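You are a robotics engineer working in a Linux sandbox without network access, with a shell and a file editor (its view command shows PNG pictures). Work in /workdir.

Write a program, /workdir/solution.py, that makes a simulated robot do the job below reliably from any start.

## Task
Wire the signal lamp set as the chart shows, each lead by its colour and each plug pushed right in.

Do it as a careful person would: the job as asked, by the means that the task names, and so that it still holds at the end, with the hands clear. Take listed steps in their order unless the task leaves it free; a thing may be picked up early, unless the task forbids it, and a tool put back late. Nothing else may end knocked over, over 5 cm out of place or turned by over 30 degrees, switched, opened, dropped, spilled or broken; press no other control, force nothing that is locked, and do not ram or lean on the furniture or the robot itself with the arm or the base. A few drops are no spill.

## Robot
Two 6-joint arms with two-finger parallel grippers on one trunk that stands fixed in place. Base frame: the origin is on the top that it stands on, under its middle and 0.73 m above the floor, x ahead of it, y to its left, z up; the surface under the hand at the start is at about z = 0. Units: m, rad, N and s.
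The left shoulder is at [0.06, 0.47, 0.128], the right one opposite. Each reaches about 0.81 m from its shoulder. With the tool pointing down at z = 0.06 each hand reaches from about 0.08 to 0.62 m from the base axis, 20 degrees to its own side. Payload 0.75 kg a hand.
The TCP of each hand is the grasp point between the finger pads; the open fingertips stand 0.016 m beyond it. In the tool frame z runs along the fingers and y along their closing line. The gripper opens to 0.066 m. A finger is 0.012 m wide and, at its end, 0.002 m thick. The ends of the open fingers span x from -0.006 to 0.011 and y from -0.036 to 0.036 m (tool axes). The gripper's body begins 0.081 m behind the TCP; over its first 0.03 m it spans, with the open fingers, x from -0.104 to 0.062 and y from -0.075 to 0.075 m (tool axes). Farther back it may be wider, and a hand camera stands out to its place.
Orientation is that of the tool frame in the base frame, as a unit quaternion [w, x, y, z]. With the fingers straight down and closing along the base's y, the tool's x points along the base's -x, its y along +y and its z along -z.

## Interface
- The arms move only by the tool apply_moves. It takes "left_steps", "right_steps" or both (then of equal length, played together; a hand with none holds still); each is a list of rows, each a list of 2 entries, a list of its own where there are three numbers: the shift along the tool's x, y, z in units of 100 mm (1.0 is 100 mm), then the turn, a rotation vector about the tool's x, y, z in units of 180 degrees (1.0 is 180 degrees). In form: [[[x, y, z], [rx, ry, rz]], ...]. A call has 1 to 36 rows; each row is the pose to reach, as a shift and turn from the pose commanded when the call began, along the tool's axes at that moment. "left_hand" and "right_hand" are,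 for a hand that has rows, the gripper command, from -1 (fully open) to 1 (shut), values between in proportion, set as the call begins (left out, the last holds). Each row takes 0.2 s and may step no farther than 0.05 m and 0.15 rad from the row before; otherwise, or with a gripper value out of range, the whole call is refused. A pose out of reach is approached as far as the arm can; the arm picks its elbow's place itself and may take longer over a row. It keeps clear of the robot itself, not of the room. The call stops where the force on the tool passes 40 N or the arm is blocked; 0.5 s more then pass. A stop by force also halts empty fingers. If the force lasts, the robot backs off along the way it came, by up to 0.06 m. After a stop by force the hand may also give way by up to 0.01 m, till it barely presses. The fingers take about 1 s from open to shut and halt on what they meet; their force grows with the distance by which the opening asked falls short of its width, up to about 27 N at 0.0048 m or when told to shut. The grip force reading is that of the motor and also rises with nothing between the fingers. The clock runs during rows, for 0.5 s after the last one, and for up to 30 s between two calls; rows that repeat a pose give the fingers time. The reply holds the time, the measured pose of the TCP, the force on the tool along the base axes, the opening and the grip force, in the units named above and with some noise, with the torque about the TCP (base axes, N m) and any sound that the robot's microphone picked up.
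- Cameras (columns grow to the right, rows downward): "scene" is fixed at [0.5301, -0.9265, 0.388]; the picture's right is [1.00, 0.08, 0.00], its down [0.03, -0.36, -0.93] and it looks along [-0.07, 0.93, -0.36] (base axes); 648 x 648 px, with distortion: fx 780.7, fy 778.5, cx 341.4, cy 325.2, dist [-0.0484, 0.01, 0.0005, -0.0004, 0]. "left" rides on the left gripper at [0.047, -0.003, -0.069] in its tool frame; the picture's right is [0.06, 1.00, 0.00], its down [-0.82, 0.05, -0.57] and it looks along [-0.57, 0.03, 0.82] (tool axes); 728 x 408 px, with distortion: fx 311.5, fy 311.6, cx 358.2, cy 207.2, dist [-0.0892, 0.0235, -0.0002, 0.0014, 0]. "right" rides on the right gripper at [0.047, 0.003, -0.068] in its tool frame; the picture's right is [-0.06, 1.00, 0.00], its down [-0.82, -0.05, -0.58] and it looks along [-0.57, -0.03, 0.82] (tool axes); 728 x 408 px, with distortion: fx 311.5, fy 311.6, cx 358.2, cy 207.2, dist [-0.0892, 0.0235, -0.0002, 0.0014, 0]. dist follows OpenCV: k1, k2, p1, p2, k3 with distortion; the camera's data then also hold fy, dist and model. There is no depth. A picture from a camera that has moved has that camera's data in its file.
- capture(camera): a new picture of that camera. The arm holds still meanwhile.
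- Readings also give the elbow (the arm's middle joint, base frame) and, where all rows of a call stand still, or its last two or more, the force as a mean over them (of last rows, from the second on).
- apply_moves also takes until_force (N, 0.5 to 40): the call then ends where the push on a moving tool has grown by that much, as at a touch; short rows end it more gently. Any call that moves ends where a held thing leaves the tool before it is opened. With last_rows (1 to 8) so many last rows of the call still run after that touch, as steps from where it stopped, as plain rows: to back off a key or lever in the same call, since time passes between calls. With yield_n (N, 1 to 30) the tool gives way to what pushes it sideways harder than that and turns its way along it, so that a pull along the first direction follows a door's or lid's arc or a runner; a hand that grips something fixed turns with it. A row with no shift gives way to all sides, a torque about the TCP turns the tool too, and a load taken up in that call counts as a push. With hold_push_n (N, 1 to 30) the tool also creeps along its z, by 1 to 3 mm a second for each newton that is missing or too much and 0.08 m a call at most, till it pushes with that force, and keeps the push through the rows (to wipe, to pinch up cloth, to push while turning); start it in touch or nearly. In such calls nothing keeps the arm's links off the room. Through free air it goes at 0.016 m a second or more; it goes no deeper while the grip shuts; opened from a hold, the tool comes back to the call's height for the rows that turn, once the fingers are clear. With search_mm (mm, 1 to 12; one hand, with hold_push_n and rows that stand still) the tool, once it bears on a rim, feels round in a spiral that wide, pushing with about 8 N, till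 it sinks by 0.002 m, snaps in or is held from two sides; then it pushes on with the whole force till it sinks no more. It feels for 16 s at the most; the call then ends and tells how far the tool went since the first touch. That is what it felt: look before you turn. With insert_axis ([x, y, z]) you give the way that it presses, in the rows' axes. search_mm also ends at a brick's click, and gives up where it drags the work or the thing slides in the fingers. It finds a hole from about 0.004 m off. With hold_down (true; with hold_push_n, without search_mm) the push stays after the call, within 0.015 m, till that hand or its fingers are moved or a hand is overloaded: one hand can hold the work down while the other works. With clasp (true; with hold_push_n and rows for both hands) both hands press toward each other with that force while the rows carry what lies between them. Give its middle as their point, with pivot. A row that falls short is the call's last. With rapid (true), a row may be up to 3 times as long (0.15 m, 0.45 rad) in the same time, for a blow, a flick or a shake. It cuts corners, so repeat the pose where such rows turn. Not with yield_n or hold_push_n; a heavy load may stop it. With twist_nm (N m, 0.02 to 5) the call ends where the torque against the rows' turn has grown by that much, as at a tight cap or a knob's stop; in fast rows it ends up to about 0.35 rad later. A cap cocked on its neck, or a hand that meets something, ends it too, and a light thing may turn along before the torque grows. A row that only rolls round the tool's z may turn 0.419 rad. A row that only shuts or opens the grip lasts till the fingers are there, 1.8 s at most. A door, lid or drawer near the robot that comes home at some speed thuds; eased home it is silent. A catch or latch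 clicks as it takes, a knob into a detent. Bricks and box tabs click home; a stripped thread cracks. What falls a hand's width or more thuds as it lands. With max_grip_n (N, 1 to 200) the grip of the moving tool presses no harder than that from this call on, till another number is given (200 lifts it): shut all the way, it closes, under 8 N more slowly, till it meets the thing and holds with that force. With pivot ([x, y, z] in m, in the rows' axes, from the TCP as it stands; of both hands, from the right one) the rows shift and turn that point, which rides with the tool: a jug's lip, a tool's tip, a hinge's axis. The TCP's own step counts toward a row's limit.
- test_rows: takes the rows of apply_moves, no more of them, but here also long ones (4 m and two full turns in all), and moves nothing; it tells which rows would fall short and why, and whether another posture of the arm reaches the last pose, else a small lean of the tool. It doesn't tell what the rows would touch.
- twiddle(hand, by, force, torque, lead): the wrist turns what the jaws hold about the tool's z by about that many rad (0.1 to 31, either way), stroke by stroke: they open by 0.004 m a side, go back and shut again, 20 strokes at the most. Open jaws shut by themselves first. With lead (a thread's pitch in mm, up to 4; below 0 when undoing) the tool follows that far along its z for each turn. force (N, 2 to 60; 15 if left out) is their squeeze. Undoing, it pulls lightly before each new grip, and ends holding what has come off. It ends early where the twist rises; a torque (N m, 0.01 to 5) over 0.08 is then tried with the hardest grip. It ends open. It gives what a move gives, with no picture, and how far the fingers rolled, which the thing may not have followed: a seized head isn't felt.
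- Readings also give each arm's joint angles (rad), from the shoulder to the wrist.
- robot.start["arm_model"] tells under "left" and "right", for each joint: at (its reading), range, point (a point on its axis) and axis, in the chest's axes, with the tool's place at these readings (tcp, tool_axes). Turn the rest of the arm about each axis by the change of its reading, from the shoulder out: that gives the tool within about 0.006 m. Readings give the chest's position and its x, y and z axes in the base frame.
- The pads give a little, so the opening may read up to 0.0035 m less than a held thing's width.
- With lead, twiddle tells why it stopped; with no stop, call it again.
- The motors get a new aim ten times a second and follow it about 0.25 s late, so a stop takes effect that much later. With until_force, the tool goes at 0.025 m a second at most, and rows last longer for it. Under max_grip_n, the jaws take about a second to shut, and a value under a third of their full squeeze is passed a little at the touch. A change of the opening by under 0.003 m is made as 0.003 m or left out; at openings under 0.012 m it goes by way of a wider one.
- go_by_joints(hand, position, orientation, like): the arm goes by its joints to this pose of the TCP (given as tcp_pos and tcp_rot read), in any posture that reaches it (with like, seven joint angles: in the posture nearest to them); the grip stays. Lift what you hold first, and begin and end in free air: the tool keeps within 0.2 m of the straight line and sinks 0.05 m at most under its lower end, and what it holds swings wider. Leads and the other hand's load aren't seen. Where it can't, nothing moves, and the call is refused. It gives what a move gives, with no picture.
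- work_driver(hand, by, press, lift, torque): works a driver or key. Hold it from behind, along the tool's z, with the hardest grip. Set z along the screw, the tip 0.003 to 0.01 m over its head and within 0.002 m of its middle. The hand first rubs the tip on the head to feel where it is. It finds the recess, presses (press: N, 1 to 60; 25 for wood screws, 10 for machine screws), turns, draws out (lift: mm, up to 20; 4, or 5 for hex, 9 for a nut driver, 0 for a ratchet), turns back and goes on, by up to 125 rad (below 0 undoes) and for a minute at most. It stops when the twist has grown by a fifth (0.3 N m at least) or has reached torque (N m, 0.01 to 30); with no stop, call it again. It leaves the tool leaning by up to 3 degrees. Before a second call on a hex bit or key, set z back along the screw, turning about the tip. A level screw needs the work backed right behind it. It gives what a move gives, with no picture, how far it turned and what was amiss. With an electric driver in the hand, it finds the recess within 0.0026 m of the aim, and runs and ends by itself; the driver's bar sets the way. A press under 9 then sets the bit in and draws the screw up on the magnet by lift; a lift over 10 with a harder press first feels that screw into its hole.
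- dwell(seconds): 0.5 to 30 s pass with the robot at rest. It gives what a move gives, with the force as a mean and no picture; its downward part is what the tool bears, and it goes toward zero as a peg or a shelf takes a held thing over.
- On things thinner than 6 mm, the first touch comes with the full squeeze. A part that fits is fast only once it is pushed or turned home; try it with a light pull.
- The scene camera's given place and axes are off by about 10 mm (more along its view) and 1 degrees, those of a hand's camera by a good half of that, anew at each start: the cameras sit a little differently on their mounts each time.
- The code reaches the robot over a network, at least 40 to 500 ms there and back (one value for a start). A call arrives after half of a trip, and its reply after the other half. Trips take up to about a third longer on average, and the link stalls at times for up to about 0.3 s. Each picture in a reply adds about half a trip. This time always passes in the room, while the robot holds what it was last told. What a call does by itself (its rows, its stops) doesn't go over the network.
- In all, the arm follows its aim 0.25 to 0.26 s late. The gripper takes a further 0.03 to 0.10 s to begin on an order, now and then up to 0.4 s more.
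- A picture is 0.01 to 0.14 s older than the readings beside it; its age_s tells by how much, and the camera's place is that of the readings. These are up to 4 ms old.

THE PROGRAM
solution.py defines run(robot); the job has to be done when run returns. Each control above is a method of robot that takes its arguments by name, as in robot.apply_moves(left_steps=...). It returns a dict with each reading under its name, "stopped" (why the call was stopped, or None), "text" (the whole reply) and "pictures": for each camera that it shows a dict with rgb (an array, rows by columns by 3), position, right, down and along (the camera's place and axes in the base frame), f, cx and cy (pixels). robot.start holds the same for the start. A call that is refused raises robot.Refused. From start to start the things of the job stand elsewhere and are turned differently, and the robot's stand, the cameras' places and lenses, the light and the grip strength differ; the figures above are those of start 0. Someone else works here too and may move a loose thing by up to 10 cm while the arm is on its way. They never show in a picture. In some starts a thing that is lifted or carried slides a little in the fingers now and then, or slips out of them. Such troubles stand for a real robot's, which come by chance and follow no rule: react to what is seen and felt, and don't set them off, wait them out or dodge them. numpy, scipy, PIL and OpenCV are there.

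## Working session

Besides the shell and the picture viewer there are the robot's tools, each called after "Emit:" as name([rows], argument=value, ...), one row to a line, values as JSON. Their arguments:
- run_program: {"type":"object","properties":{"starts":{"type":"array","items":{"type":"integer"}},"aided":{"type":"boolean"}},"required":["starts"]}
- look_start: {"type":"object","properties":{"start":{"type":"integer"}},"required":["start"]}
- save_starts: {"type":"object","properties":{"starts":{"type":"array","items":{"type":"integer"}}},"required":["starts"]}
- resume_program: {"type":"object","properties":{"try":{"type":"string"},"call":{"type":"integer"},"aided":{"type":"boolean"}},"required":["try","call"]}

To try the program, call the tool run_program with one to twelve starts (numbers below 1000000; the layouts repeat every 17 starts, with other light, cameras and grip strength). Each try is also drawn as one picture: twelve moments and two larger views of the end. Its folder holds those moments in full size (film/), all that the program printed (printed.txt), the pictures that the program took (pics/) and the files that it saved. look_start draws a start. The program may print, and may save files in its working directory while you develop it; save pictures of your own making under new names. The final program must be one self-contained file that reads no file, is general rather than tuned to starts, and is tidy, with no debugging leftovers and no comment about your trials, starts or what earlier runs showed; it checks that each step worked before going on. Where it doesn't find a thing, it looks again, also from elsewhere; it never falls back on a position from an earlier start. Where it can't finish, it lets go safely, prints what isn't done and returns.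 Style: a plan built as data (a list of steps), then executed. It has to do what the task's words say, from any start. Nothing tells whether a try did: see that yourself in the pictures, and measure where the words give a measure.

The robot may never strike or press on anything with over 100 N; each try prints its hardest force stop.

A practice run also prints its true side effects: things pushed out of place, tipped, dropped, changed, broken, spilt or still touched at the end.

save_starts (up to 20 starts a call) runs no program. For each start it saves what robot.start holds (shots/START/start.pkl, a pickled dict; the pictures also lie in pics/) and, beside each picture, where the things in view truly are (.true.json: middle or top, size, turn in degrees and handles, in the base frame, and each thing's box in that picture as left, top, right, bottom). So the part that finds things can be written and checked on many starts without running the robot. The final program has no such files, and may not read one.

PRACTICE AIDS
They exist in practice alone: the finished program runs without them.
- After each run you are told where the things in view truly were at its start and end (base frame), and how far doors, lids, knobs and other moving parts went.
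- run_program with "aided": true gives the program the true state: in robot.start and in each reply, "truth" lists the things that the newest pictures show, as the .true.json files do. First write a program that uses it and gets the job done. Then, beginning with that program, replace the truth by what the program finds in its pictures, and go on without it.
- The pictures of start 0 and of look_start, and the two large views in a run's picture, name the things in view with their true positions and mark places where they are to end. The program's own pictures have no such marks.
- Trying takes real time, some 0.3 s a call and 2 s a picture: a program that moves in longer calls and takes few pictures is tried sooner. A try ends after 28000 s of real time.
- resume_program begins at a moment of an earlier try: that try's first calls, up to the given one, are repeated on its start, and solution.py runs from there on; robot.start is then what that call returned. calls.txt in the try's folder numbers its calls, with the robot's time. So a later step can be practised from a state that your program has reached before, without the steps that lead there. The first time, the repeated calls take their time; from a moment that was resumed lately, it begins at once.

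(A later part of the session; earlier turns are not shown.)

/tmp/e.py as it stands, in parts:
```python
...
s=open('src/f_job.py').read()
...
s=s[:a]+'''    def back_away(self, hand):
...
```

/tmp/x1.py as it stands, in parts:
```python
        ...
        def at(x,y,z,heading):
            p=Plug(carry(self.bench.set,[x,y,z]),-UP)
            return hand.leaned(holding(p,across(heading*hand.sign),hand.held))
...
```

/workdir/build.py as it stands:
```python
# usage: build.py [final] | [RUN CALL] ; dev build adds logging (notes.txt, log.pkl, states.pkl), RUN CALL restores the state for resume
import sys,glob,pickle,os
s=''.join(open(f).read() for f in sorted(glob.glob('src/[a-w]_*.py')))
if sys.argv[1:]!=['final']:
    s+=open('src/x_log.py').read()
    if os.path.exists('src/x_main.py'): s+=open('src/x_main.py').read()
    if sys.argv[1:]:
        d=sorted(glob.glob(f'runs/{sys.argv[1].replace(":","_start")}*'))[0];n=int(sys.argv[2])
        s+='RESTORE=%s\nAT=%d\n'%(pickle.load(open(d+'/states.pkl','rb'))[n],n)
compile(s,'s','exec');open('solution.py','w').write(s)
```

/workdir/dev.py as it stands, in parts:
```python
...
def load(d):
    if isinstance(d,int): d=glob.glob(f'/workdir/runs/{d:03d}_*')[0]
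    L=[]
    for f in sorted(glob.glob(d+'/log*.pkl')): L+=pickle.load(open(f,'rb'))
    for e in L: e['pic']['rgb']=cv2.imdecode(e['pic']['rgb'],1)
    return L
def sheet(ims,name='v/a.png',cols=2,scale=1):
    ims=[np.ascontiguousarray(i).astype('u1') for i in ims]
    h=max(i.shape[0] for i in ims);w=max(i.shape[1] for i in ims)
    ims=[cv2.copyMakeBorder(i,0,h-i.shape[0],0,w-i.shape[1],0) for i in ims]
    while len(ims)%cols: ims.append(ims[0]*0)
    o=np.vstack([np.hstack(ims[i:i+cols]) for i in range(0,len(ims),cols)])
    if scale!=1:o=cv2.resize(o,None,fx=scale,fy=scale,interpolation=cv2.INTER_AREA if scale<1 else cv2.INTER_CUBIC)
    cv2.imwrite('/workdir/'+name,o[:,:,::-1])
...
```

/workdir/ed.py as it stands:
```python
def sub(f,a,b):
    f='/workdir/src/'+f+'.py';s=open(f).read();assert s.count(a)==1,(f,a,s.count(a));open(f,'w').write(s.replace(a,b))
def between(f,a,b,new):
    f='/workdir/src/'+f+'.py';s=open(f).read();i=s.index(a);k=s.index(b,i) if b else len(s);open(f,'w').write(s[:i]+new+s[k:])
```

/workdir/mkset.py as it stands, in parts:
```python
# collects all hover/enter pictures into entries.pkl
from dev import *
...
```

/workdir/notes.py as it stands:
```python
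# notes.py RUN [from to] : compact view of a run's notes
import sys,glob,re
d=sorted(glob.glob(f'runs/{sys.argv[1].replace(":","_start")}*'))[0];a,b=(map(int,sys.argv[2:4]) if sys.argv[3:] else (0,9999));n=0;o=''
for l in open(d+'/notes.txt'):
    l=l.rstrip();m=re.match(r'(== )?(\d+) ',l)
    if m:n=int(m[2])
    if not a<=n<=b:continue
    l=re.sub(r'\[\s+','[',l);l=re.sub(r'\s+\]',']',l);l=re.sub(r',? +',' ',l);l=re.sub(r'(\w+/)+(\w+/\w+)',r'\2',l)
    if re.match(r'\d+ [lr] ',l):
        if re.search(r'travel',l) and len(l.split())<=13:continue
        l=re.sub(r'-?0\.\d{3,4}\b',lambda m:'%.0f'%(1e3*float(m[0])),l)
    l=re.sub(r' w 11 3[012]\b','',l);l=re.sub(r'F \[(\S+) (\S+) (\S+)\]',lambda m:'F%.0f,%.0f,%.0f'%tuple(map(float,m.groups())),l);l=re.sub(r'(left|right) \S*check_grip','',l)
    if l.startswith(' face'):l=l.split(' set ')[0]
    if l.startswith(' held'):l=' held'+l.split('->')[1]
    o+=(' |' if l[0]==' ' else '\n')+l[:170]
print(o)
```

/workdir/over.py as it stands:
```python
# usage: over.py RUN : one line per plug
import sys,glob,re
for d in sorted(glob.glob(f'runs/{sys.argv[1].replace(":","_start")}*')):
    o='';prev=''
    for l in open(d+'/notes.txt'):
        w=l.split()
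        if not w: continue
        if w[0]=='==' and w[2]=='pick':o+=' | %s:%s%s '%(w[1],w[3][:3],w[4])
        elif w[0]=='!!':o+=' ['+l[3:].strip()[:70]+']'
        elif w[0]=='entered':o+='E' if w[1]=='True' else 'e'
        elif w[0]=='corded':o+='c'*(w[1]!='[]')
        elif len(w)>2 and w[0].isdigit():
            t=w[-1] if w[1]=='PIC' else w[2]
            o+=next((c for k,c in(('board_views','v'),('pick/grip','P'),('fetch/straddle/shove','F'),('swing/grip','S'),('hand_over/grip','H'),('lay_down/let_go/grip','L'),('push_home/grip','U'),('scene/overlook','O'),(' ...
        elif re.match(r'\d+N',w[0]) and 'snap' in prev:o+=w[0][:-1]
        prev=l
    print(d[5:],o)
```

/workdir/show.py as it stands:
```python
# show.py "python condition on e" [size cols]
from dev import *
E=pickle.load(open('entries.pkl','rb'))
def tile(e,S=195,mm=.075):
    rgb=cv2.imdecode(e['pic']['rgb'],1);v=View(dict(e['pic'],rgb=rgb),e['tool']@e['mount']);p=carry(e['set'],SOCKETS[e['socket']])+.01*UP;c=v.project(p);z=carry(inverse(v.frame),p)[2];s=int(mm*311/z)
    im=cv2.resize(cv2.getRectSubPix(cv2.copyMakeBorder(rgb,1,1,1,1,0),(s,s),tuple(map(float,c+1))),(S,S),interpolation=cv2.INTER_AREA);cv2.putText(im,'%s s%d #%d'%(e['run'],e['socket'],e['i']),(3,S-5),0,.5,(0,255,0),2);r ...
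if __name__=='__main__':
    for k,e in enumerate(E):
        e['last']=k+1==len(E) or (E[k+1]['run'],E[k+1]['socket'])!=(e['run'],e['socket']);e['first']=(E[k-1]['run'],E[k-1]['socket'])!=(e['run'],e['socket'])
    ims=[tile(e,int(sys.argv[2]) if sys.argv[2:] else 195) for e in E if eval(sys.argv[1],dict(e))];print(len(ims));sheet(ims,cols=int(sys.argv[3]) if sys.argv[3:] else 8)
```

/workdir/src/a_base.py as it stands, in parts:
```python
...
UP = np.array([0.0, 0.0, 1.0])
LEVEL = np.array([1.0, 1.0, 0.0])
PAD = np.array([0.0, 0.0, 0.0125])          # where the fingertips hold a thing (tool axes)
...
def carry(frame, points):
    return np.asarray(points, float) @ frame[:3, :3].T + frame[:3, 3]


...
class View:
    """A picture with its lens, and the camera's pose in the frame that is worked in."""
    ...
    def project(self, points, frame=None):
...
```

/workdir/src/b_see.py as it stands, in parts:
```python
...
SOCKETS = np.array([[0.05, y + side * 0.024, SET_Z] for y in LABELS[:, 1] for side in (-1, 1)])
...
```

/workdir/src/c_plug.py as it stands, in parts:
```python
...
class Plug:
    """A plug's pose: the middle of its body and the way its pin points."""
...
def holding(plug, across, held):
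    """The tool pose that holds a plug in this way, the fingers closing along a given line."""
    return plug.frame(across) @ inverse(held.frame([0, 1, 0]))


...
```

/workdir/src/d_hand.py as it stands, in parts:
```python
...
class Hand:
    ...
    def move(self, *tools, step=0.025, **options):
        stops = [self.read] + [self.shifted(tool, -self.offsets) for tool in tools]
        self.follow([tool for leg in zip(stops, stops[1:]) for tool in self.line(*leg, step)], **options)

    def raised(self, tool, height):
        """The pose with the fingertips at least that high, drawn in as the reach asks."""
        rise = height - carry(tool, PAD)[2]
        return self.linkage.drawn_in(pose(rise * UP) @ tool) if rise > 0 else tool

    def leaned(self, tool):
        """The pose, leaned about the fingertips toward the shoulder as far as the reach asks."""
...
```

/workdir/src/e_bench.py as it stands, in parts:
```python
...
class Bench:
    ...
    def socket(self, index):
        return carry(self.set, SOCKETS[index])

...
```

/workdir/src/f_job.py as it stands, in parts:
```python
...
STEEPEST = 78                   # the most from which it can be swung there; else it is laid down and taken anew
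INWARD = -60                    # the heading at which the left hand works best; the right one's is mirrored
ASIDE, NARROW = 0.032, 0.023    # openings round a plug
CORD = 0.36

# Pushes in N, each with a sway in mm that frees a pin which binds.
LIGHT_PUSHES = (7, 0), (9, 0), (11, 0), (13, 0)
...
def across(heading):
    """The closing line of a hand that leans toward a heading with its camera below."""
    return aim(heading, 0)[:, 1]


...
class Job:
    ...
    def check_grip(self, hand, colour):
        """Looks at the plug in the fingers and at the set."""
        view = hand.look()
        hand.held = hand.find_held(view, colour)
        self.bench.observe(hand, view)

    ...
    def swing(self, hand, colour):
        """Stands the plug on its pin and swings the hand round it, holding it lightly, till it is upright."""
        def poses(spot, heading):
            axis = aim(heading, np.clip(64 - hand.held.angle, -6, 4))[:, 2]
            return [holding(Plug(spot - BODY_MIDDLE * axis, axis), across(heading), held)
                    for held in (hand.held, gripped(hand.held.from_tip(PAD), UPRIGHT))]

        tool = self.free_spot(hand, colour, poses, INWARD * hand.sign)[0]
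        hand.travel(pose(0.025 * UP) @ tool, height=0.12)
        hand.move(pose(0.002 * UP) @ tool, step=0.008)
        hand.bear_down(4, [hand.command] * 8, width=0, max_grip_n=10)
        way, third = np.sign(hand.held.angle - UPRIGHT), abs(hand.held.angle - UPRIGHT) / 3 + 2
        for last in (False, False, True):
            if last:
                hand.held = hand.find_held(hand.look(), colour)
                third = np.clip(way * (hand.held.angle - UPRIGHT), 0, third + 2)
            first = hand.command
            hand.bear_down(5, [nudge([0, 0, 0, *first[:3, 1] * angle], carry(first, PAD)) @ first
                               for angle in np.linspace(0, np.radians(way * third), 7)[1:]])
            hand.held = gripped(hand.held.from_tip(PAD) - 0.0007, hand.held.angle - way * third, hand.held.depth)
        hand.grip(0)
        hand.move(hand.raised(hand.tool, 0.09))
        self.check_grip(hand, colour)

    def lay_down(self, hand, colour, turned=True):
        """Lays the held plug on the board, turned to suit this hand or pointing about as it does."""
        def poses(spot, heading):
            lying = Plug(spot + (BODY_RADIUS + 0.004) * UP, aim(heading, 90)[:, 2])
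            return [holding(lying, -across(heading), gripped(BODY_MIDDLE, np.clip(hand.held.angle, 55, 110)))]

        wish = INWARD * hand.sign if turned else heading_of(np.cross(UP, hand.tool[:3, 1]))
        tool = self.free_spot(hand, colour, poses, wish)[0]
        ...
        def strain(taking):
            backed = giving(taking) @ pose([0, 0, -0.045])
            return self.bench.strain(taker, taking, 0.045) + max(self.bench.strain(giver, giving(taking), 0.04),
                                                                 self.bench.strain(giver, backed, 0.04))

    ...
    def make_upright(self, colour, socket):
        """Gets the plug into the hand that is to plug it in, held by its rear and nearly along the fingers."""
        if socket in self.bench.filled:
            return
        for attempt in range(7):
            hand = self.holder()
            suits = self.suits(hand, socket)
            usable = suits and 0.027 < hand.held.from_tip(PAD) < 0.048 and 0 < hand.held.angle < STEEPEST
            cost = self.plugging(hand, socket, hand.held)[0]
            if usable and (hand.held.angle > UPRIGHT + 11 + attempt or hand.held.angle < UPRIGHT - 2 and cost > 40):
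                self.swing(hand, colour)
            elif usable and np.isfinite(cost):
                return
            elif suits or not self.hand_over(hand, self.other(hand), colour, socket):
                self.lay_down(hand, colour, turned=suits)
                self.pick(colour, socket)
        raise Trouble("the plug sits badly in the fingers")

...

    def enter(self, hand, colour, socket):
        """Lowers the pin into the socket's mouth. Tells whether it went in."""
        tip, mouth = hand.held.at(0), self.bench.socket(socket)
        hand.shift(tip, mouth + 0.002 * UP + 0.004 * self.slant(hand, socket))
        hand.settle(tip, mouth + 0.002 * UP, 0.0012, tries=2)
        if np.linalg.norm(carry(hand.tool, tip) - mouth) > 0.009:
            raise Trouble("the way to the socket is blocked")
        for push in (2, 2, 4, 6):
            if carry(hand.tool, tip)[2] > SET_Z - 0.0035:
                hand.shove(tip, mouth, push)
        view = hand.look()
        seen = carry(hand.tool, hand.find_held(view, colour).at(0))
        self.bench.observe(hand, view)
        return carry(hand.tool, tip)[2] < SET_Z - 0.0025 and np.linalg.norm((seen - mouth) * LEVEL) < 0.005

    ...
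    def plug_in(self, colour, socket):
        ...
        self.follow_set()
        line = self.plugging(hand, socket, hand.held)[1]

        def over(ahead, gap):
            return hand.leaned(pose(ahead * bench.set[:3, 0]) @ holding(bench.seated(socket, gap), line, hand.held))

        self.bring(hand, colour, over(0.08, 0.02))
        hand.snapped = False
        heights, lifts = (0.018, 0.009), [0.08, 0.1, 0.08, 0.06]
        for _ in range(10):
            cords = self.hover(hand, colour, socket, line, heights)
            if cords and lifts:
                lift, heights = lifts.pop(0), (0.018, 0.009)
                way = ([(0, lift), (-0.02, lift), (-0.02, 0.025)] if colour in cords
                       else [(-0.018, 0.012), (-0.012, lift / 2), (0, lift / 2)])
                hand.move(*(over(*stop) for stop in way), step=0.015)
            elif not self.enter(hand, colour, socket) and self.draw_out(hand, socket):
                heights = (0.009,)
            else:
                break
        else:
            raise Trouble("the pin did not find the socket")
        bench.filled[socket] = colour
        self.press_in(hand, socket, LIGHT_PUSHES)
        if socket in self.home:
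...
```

View /workdir/v/a.png

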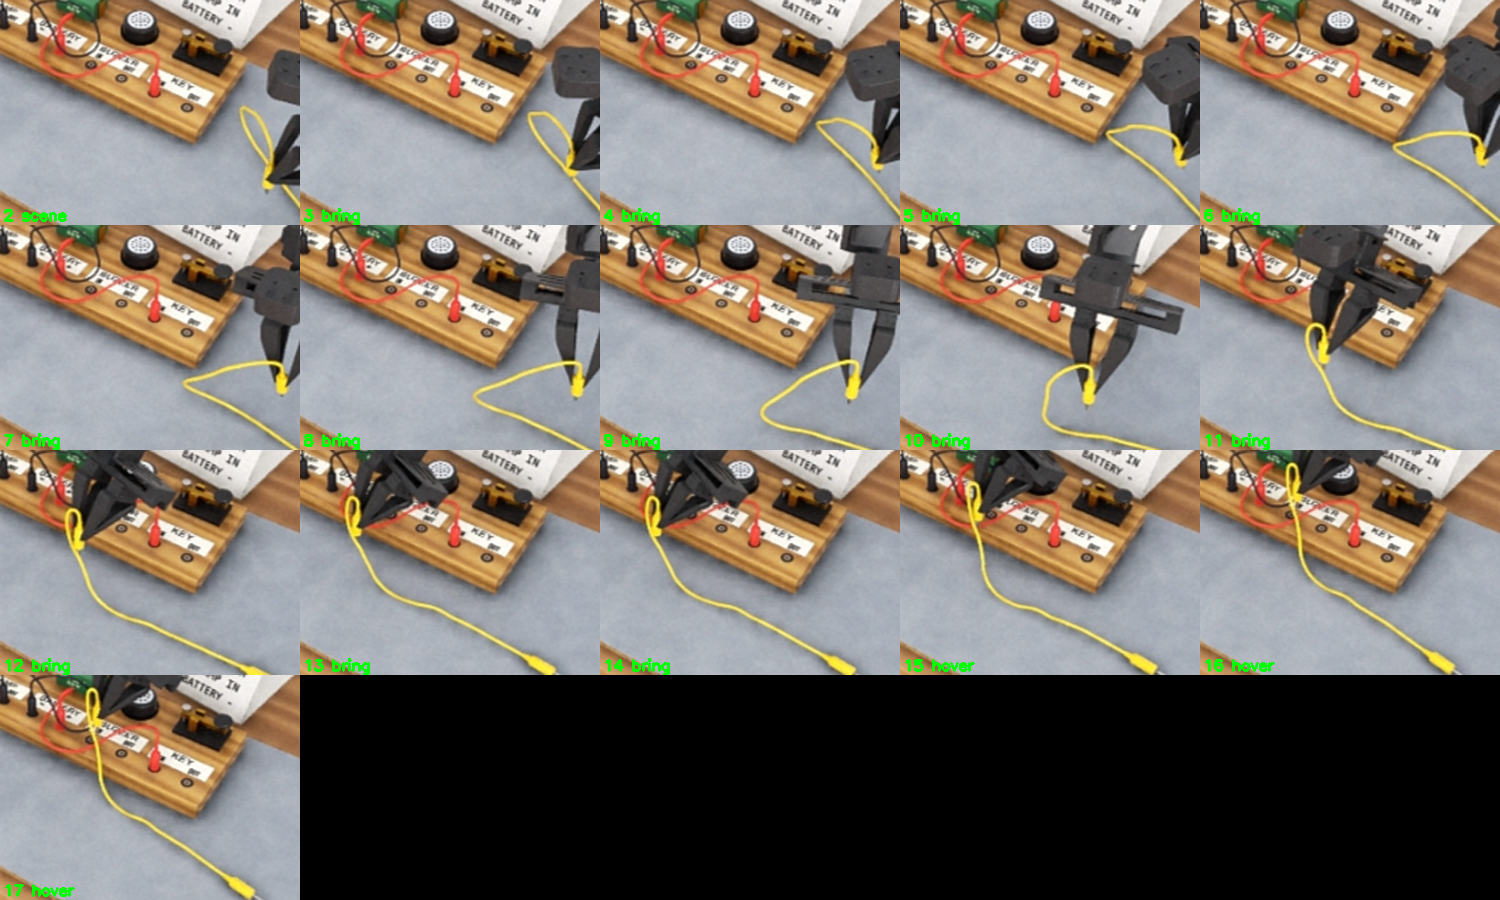

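```bash
cd /workdir && cat > /tmp/e2.py <<'E'
import sys;sys.path.insert(0,'/workdir')
from ed import *
sub('f_job','''        hand.move(hand.raised(hand.tool, 0.09))
        self.check_grip(hand, colour)
''','''        hand.move(hand.raised(hand.tool, 0.09))
        self.check_grip(hand, colour)

    def turn_out(self, hand):
        """Turns an upright plug till the hand points outward, which swings the loop of its cord to the front."""
        upright = Plug(carry(hand.tool, PAD) * LEVEL + 0.11 * UP, -UP)
        tool = hand.leaned(holding(upright, across(OUTWARD * hand.sign), hand.held))
        if np.isfinite(self.bench.strain(hand, tool, NARROW)):
            hand.move(tool)
''')
sub('f_job','''INWARD = -60                    # the heading at which the left hand works best; the right one's is mirrored
''','''INWARD, OUTWARD = -60, 30       # headings of the left hand, which works best inward; the right one's are mirrored
''')
sub('f_job','''            return
        for attempt in range(7):
''','''            return
        swung = False
        for attempt in range(7):
''')
sub('f_job','''                self.swing(hand, colour)
            elif usable and np.isfinite(cost):
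                return
''','''                self.swing(hand, colour)
                swung = True
            elif usable and np.isfinite(cost):
                if swung and colour not in self.bench.filled.values():
                    self.turn_out(hand)
                return
''')
E
python /tmp/e2.py; python notes.py 040:127 42 100 | cut -c1-150 | grep -v "scene\|park\|bring\|plug_in/hover [0-9]" | sed 's/\[[0-9. -]*\] F/F/'
```

```text
42 PIC 14  | held 37.0@41 d-0.6 s0.96 | face 106/2 [-2.3 3.4 -2.5] | grip None tilt 7 tip [106.4 -242. 48.]
== 42 plug_in red 3
46 PIC 16 right plug_in/hover | held 36.0@27 d3.6 s0.93 | face 118/16 [1.4 -0.5 2.3]
48 PIC 17 right plug_in/hover | held 36.0@27 d3.6 s0.93 | face 55/15 [0.1 -0.1 -0.4] | corded ['red'] tilt 1
49 r work_through/plug_in 13 F1,0,1 w 11 26
51 PIC 18 right plug_in/hover | held 36.0@27 d3.6 s0.93 | face 71/3 [-0. -0. 0.2]
53 PIC 19 right plug_in/hover | held 35.9@27 d3.8 s0.97 | face 72/3 [0.1 -0.4 0.5] | corded [] tilt 0
54 r enter/shift 7 F-3,-3,-1 w 11 26 | off [1.8 1.1 1.2]
55 r settle/shift 7 F0,-1,1 w 11 26 | off [1. 0.4 2.4]
56 r settle/shift 7 F-1,-3,3 w 11 26 | off [-0.8 -0.6 -0.4]
57 r enter/shove 3 F-5,-5,4 w 11 26 | 2N [-0.7 -0.5 1.6]
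58 r enter/shove 3 F-4,-4,4 w 11 26 | 2N [-0.7 -0.5 1.6]
59 r enter/shove 3 F-3,-3,7 w 11 26 | 4N [-0.7 -0.5 1.6]
60 r enter/shove 3 F-2,-2,9 w 11 26 | 6N [-0.6 -0.5 1.6]
61 PIC 20 right plug_in/enter | held 35.9@27 d3.8 s0.97 | face 58/1 [-0.3 -0.3 0.6] | entered False
62 r draw_out/shift 7 F5,6,-1 w 11 26 | off [-4.3 -3.5 -5.3]
64 PIC 21 right plug_in/hover | held 35.9@27 d3.8 s0.97 | face 66/5 [-0. 0.2 -0.6] | corded [] tilt 0
65 r enter/shift 7 F-3,-4,0 w 11 26 | off [1.7 1.4 3.3]
66 r settle/shift 7 F-6,-6,-0 w 11 26 | off [1.2 -0.1 -0.8]
67 r settle/shift 7 F4,3,-1 w 11 26 | off [-0.3 -0.4 -1.1]
68 r enter/shove 3 F-1,-1,3 w 11 26 | 2N [-0.3 -0.5 1.]
69 r enter/shove 3 F-1,-2,2 w 11 26 | 2N [-0.3 -0.5 1.]
70 r enter/shove 3 F-2,-1,5 w 11 26 | 4N [-0.4 -0.5 1.]
71 r enter/shove 3 F-2,-3,8 w 11 26 | 6N [-0.2 -0.1 1.]
72 PIC 22 right plug_in/enter | held 35.9@27 d3.8 s0.97 | face 57/2 [-0.2 -0.3 0.4] | entered False
73 r draw_out/shift 7 F6,5,-1 w 11 26 | off [-0.6 0.4 -1.2]
75 PIC 23 right plug_in/hover | held 35.9@27 d3.8 s0.97 | face 68/3 [0.2 0.2 -0.2] | corded [] tilt 1
76 r enter/shift 7 F-5,-5,-1 w 11 26 | off [1.2 -0.4 0.9]
77 r settle/shift 7 F-5,-4,0 w 11 26 | off [-1.8 -0.5 -0.1]
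78 r settle/shift 7 F-5,-5,-1 w 11 25 | off [-0.4 0.4 0.2]
79 r enter/shove 3 F-2,-2,2 w 11 26 | 2N [0.4 -0.9 1.]
80 r enter/shove 3 F-4,-4,4 w 11 26 | 2N [0.4 -0.8 1.]
81 r enter/shove 3 F-2,-3,6 w 11 26 | 4N [0.5 -0.8 0.9]
82 r enter/shove 3 F-2,-3,8 w 11 26 | 6N [0.3 -0.7 0.7]
83 PIC 24 right plug_in/enter | held 35.9@27 d3.8 s0.97 | face 58/1 [-0.4 -0.2 0.2] | entered False
84 r draw_out/shift 7 F4,4,-1 w 11 26 | off [-0.7 -1. -3.9]
86 PIC 25 right plug_in/hover | held 35.9@27 d3.8 s0.97 | face 73/4 [0.3 0.3 -0.6] | corded [] tilt 1
87 r enter/shift 7 F-4,-5,-0 w 11 26 | off [-0.4 0.4 1.9]
88 r settle/shift 7 F-4,-5,-0 w 11 26 | off [-0.1 0.4 -0.1]
89 r enter/shove 3 F-3,-3,2 w 11 26 | 2N [-1.1 -1.1 0.9]
90 r enter/shove 3 F-4,-5,4 w 11 26 | 2N [-1.1 -1.3 0.9]
91 r enter/shove 3 F-6,-6,7 w 11 26 | 4N [-1.2 -1.4 1.]
92 r enter/shove 3 F-4,-4,8 w 11 26 | 6N [-0.9 -1.2 0.8]
93 PIC 26 right plug_in/enter | held 35.9@27 d3.8 s0.97 | face 50/5 [0. -0. 0.3] | entered False
94 r draw_out/shift 7 F3,3,-1 w 11 26 | off [-2. -1.4 -3.1]
96 PIC 27 right plug_in/hover | held 36.4@29 d4.2 s0.93 | face 73/3 [-0. 0.3 0.] | corded [] tilt 1
97 r enter/shift 7 F-5,-6,-0 w 11 26 | off [0.2 0.3 0.3]
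98 r settle/shift 7 F-3,-3,-0 w 11 26 | off [0.2 0.8 1.5]
99 r enter/shove 3 F0,2,1 w 11 26 | 2N [-2. -0.5 1.2]
100 r enter/shove 3 F-7,-5,4 w 11 26 | 2N [-1.7 -0.5 1.2]
```

```bash
cd /workdir && python notes.py 040:127 100 520 | grep "PIC.*\(hover\|enter\| | held\)\|^== .*plug_in" | grep "held\|==" | sed 's/| face.*\] *|\? *\(corded\|entered\|grip\)/\1/; s/| face.*//' | cut -c1-100 | awk 'NR<28 || /PIC 1(1[4-9]|2[0-9])/'; python - <<'E'
import glob,re,numpy as np
D=[]
for d in sorted(glob.glob('/workdir/runs/04[0]*')+glob.glob('/workdir/runs/034*')+glob.glob('/workdir/runs/028*')):
    T=re.sub(r'\n   ',' | ',open(d+'/notes.txt').read())
    for l in T.split('\n'):
        if 'corded' in l:
            m=re.search(r'-> (\S+)@(\S+) d(\S+) s(\S+)',l);last=[float(x) for x in m.groups()]
        if 'entered' in l:D.append(last+['True' in l.split('entered')[1]])
D=np.array(D)
for a in range(-4,6):
    m=(D[:,2]>=a)&(D[:,2]<a+1)
    if m.any():print('depth',a,m.sum(),D[m,4].mean().round(2))
E
```

```text
103 PIC 28 right plug_in/enter | held 38.0@35 d2.2 s0.91 entered False
106 PIC 29 right plug_in/hover | held 37.9@35 d2.3 s0.94 corded [] tilt 6
113 PIC 30 right plug_in/enter | held 38.3@39 d1.1 s0.96 entered False
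116 PIC 31 right plug_in/hover | held 37.9@35 d2.3 s0.94 corded [] tilt 0
124 PIC 32 right plug_in/enter | held 37.9@35 d2.3 s0.94 entered False
127 PIC 33 right plug_in/hover | held 37.9@35 d2.3 s0.94 corded [] tilt 1
134 PIC 34 right plug_in/enter | held 38.2@41 d0.9 s0.96 entered False
137 PIC 35 right plug_in/hover | held 37.9@35 d2.3 s0.94 corded [] tilt 0
144 PIC 36 right plug_in/enter | held 38.0@39 d1.8 s0.91 entered False
== 147 plug_in red 3
151 PIC 38 right plug_in/hover | held 38.0@39 d1.7 s0.94 
153 PIC 39 right plug_in/hover | held 38.0@39 d1.7 s0.94 corded [] tilt 1
160 PIC 40 right plug_in/enter | held 38.0@39 d1.7 s0.94 entered False
163 PIC 41 right plug_in/hover | held 38.0@43 d1.1 s0.94 corded [] tilt 4
170 PIC 42 right plug_in/enter | held 38.0@43 d1.1 s0.94 entered False
173 PIC 43 right plug_in/hover | held 38.0@43 d1.1 s0.94 corded [] tilt 1
181 PIC 44 right plug_in/enter | held 38.0@43 d1.1 s0.94 entered False
184 PIC 45 right plug_in/hover | held 37.8@45 d1.1 s0.94 corded [] tilt 2
192 PIC 46 right plug_in/enter | held 37.8@45 d1.1 s0.94 entered False
195 PIC 47 right plug_in/hover | held 37.8@57 d-1.3 s0.98 corded [] tilt 11
201 PIC 48 right plug_in/enter | held 37.9@47 d0.3 s0.94 entered True
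222 PIC 52  | held 22.3@77 d2.6 s0.93 | grip None tilt 88 tip [116.7 -265.6 90.9]
224 PIC 53  | held 22.3@77 d2.6 s0.93 | grip None tilt 39 tip [191.8 32.2 83.9]
233 PIC 55  | held 38.1@36 d0.9 s0.98 | grip None tilt 37 tip [192.6 36.6 86.8]
== 233 plug_in red 6
237 PIC 57 left plug_in/hover | held 38.1@36 d0.8 s0.98 
239 PIC 58 left plug_in/hover | held 38.1@36 d0.7 s0.98 corded [] tilt 1
471 PIC 114 left make_upright/swing | held 37.2@35 d1.3 s0.82
475 PIC 115  | held 35.8@26 d3.0 s1.00 grip None tilt 4 tip [102.6 236.5 43.9]
479 PIC 117 left plug_in/hover | held 35.8@26 d3.0 s1.00 
481 PIC 118 left plug_in/hover | held 35.8@26 d3.0 s1.00 corded [] tilt 1
489 PIC 119 left plug_in/enter | held 36.3@29 d2.2 s0.84 entered False
492 PIC 120 left plug_in/hover | held 35.1@25 d3.9 s0.88 corded [] tilt 2
500 PIC 121 left plug_in/enter | held 35.1@25 d3.9 s0.88 entered False
503 PIC 122 left plug_in/hover | held 35.1@25 d3.9 s0.88 corded [] tilt 0
510 PIC 123 left plug_in/enter | held 35.1@25 d4.0 s0.90 entered False
513 PIC 124 left plug_in/hover | held 35.1@25 d3.9 s0.88 corded [] tilt 0
depth -4 1 1.0
depth -3 7 0.86
depth -2 31 0.87
depth -1 71 0.96
depth 0 62 0.95
depth 1 58 0.9
depth 2 35 0.8
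depth 3 27 0.67
depth 4 8 0.75
depth 5 4 0.75
```

```bash
cd /workdir && cat > /tmp/s1.py <<'E'
import sys;sys.path.insert(0,'/workdir');sys.argv=sys.argv[:1]
from dev import *
E=pickle.load(open('entries.pkl','rb'));ims=[]
for e in E:
    if e['run']=='40:127' and e['kind']=='enter' and e['socket'] in(3,7):
        rgb=cv2.imdecode(e['pic']['rgb'],1);v=View(dict(e['pic'],rgb=rgb),e['tool']@e['mount']);p=carry(e['set'],SOCKETS[e['socket']]);c=v.project(p)+[0,10]
        im=cv2.resize(cv2.getRectSubPix(rgb,(70,70),tuple(map(float,c))),(210,210),interpolation=cv2.INTER_CUBIC)
        for q,col in((p,(0,255,0)),(carry(e['tool'],Plug(*e['held']).at(0)),(255,0,255))):cv2.circle(im,tuple(((v.project(q)-c)*3+104.5).round().astype(int)),2,col,-1)
        cv2.putText(im,'%d %s'%(e['i'],e['line'][-5:]),(3,205),0,.5,(0,255,0),2);ims.append(im)
sheet(ims,cols=7)
E
python /tmp/s1.py
```

```text
(no output)
```

View /workdir/v/a.png

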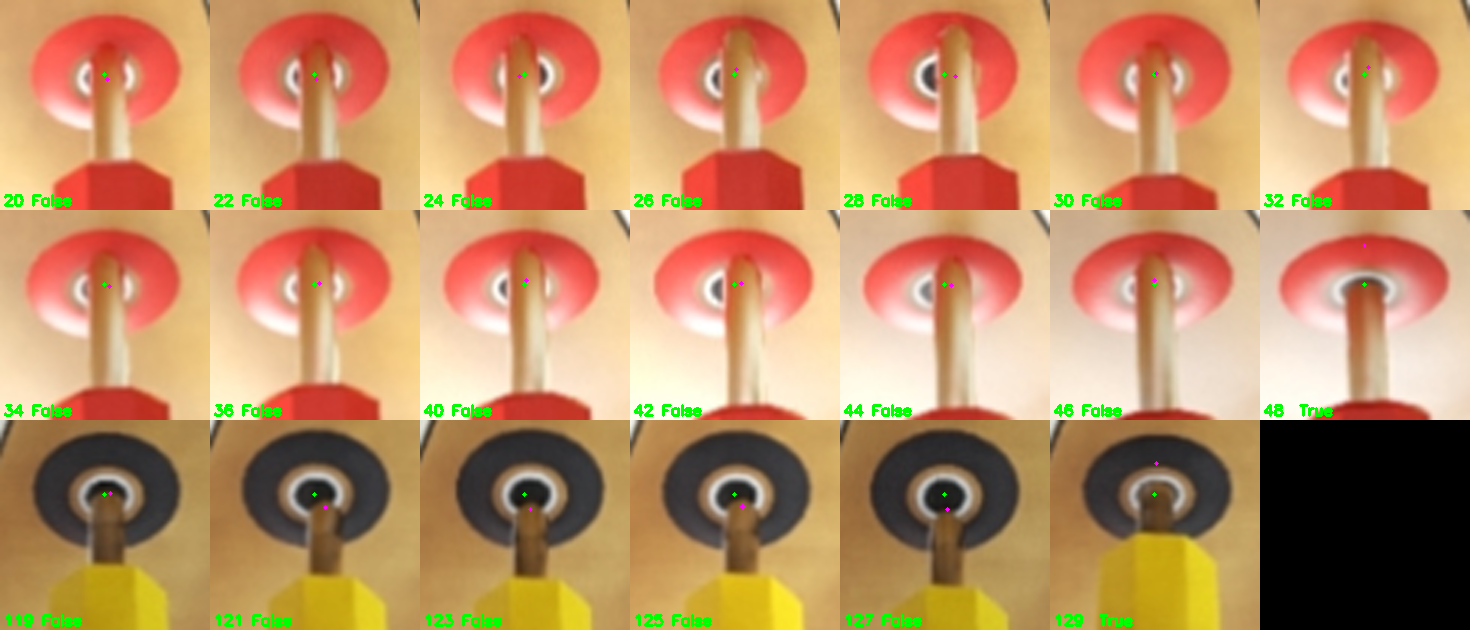

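```bash
cd /workdir && cat > /tmp/e3.py <<'E'
import sys;sys.path.insert(0,'/workdir')
from ed import *
sub('f_job','''    def enter(self, hand, colour, socket):
        """Lowers the pin into the socket's mouth. Tells whether it went in."""
        tip, mouth = hand.held.at(0), self.bench.socket(socket)
''','''    def enter(self, hand, colour, socket, beyond):
        """Lowers the pin into the socket's mouth, aiming so far beyond it. Tells whether it went in."""
        tip, mouth = hand.held.at(0), self.bench.socket(socket) + beyond * np.cross(hand.tool[:3, 1], UP)
''')
sub('f_job','''        heights, lifts = (0.018, 0.009), [0.08, 0.1, 0.08, 0.06]
        for _ in range(10):
''','''        heights, lifts, aims = (0.018, 0.009), [0.08, 0.1, 0.08, 0.06], list(AIMS)
        while aims:
''')
sub('f_job','self.enter(hand, colour, socket) and','self.enter(hand, colour, socket, 0.001 * aims.pop(0)) and')
sub('f_job','''# Pushes in N,''','''# Where the pin is aimed try by try, in mm along the camera's line, in which its place is least sure.
AIMS = 0, 0, -2, 2, -3.5, 3.5, 0, -2, 2
# Pushes in N,''')
E
python /tmp/e3.py; python show.py "kind=='low' and (run,socket) in [('40:123',4),('40:124',5),('40:127',4),('40:150',5),('40:120',5),('40:121',1),('34:114',5),('34:118',5),('34:111',5)]" 190 8; python over.py 034 | grep -o "start[0-9]*\|[a-z]*[0-9] [vPSHLFO]*c[ceE]*" | tr '\n' ' '
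```

```text
34
start109 yel4 vPSccE blu0 vPScE start111 red3 vPScE blu5 vPHcccccE start113 red3 vvPScE yel4 vPSccE start114 blu5 vPHcccccE start115 start116 red3 vPScE yel4 vPScccccE blu5 vPHcE start117 blu5 vPScccccE start118 blu5 vPHcE start126 blu0 vPScE start128 red3 vPScE start130 red3 vPScE yel4 vPSccccE start133 red3 vPScE 
```

View /workdir/v/a.png

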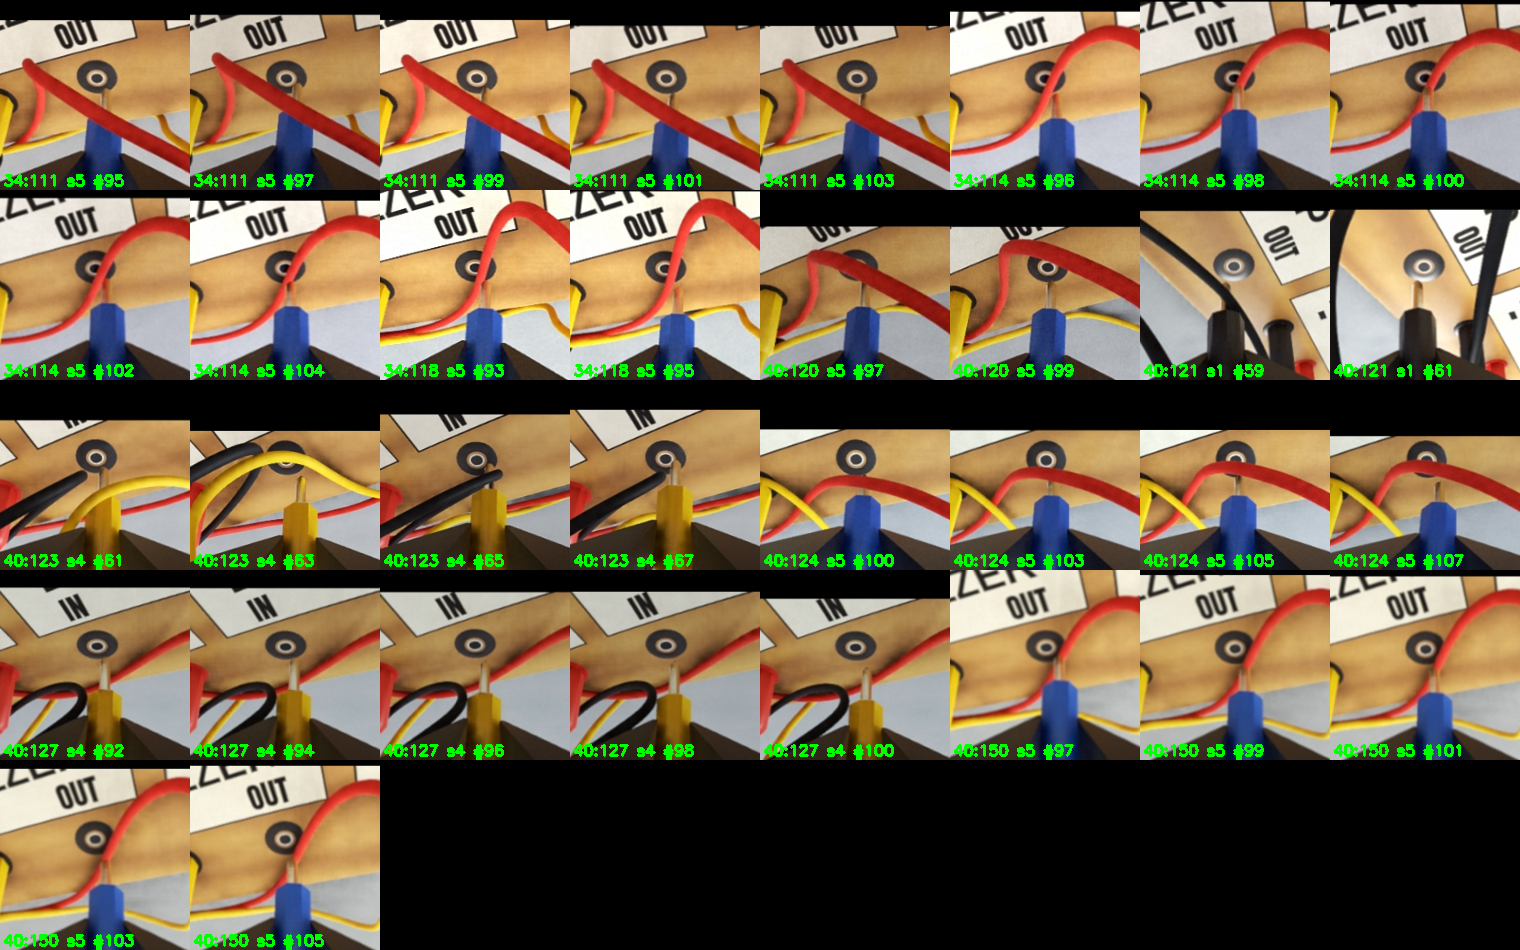

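```bash
cd /workdir && python build.py && echo "MOST=8" >> solution.py
```

```text
(no output)
```

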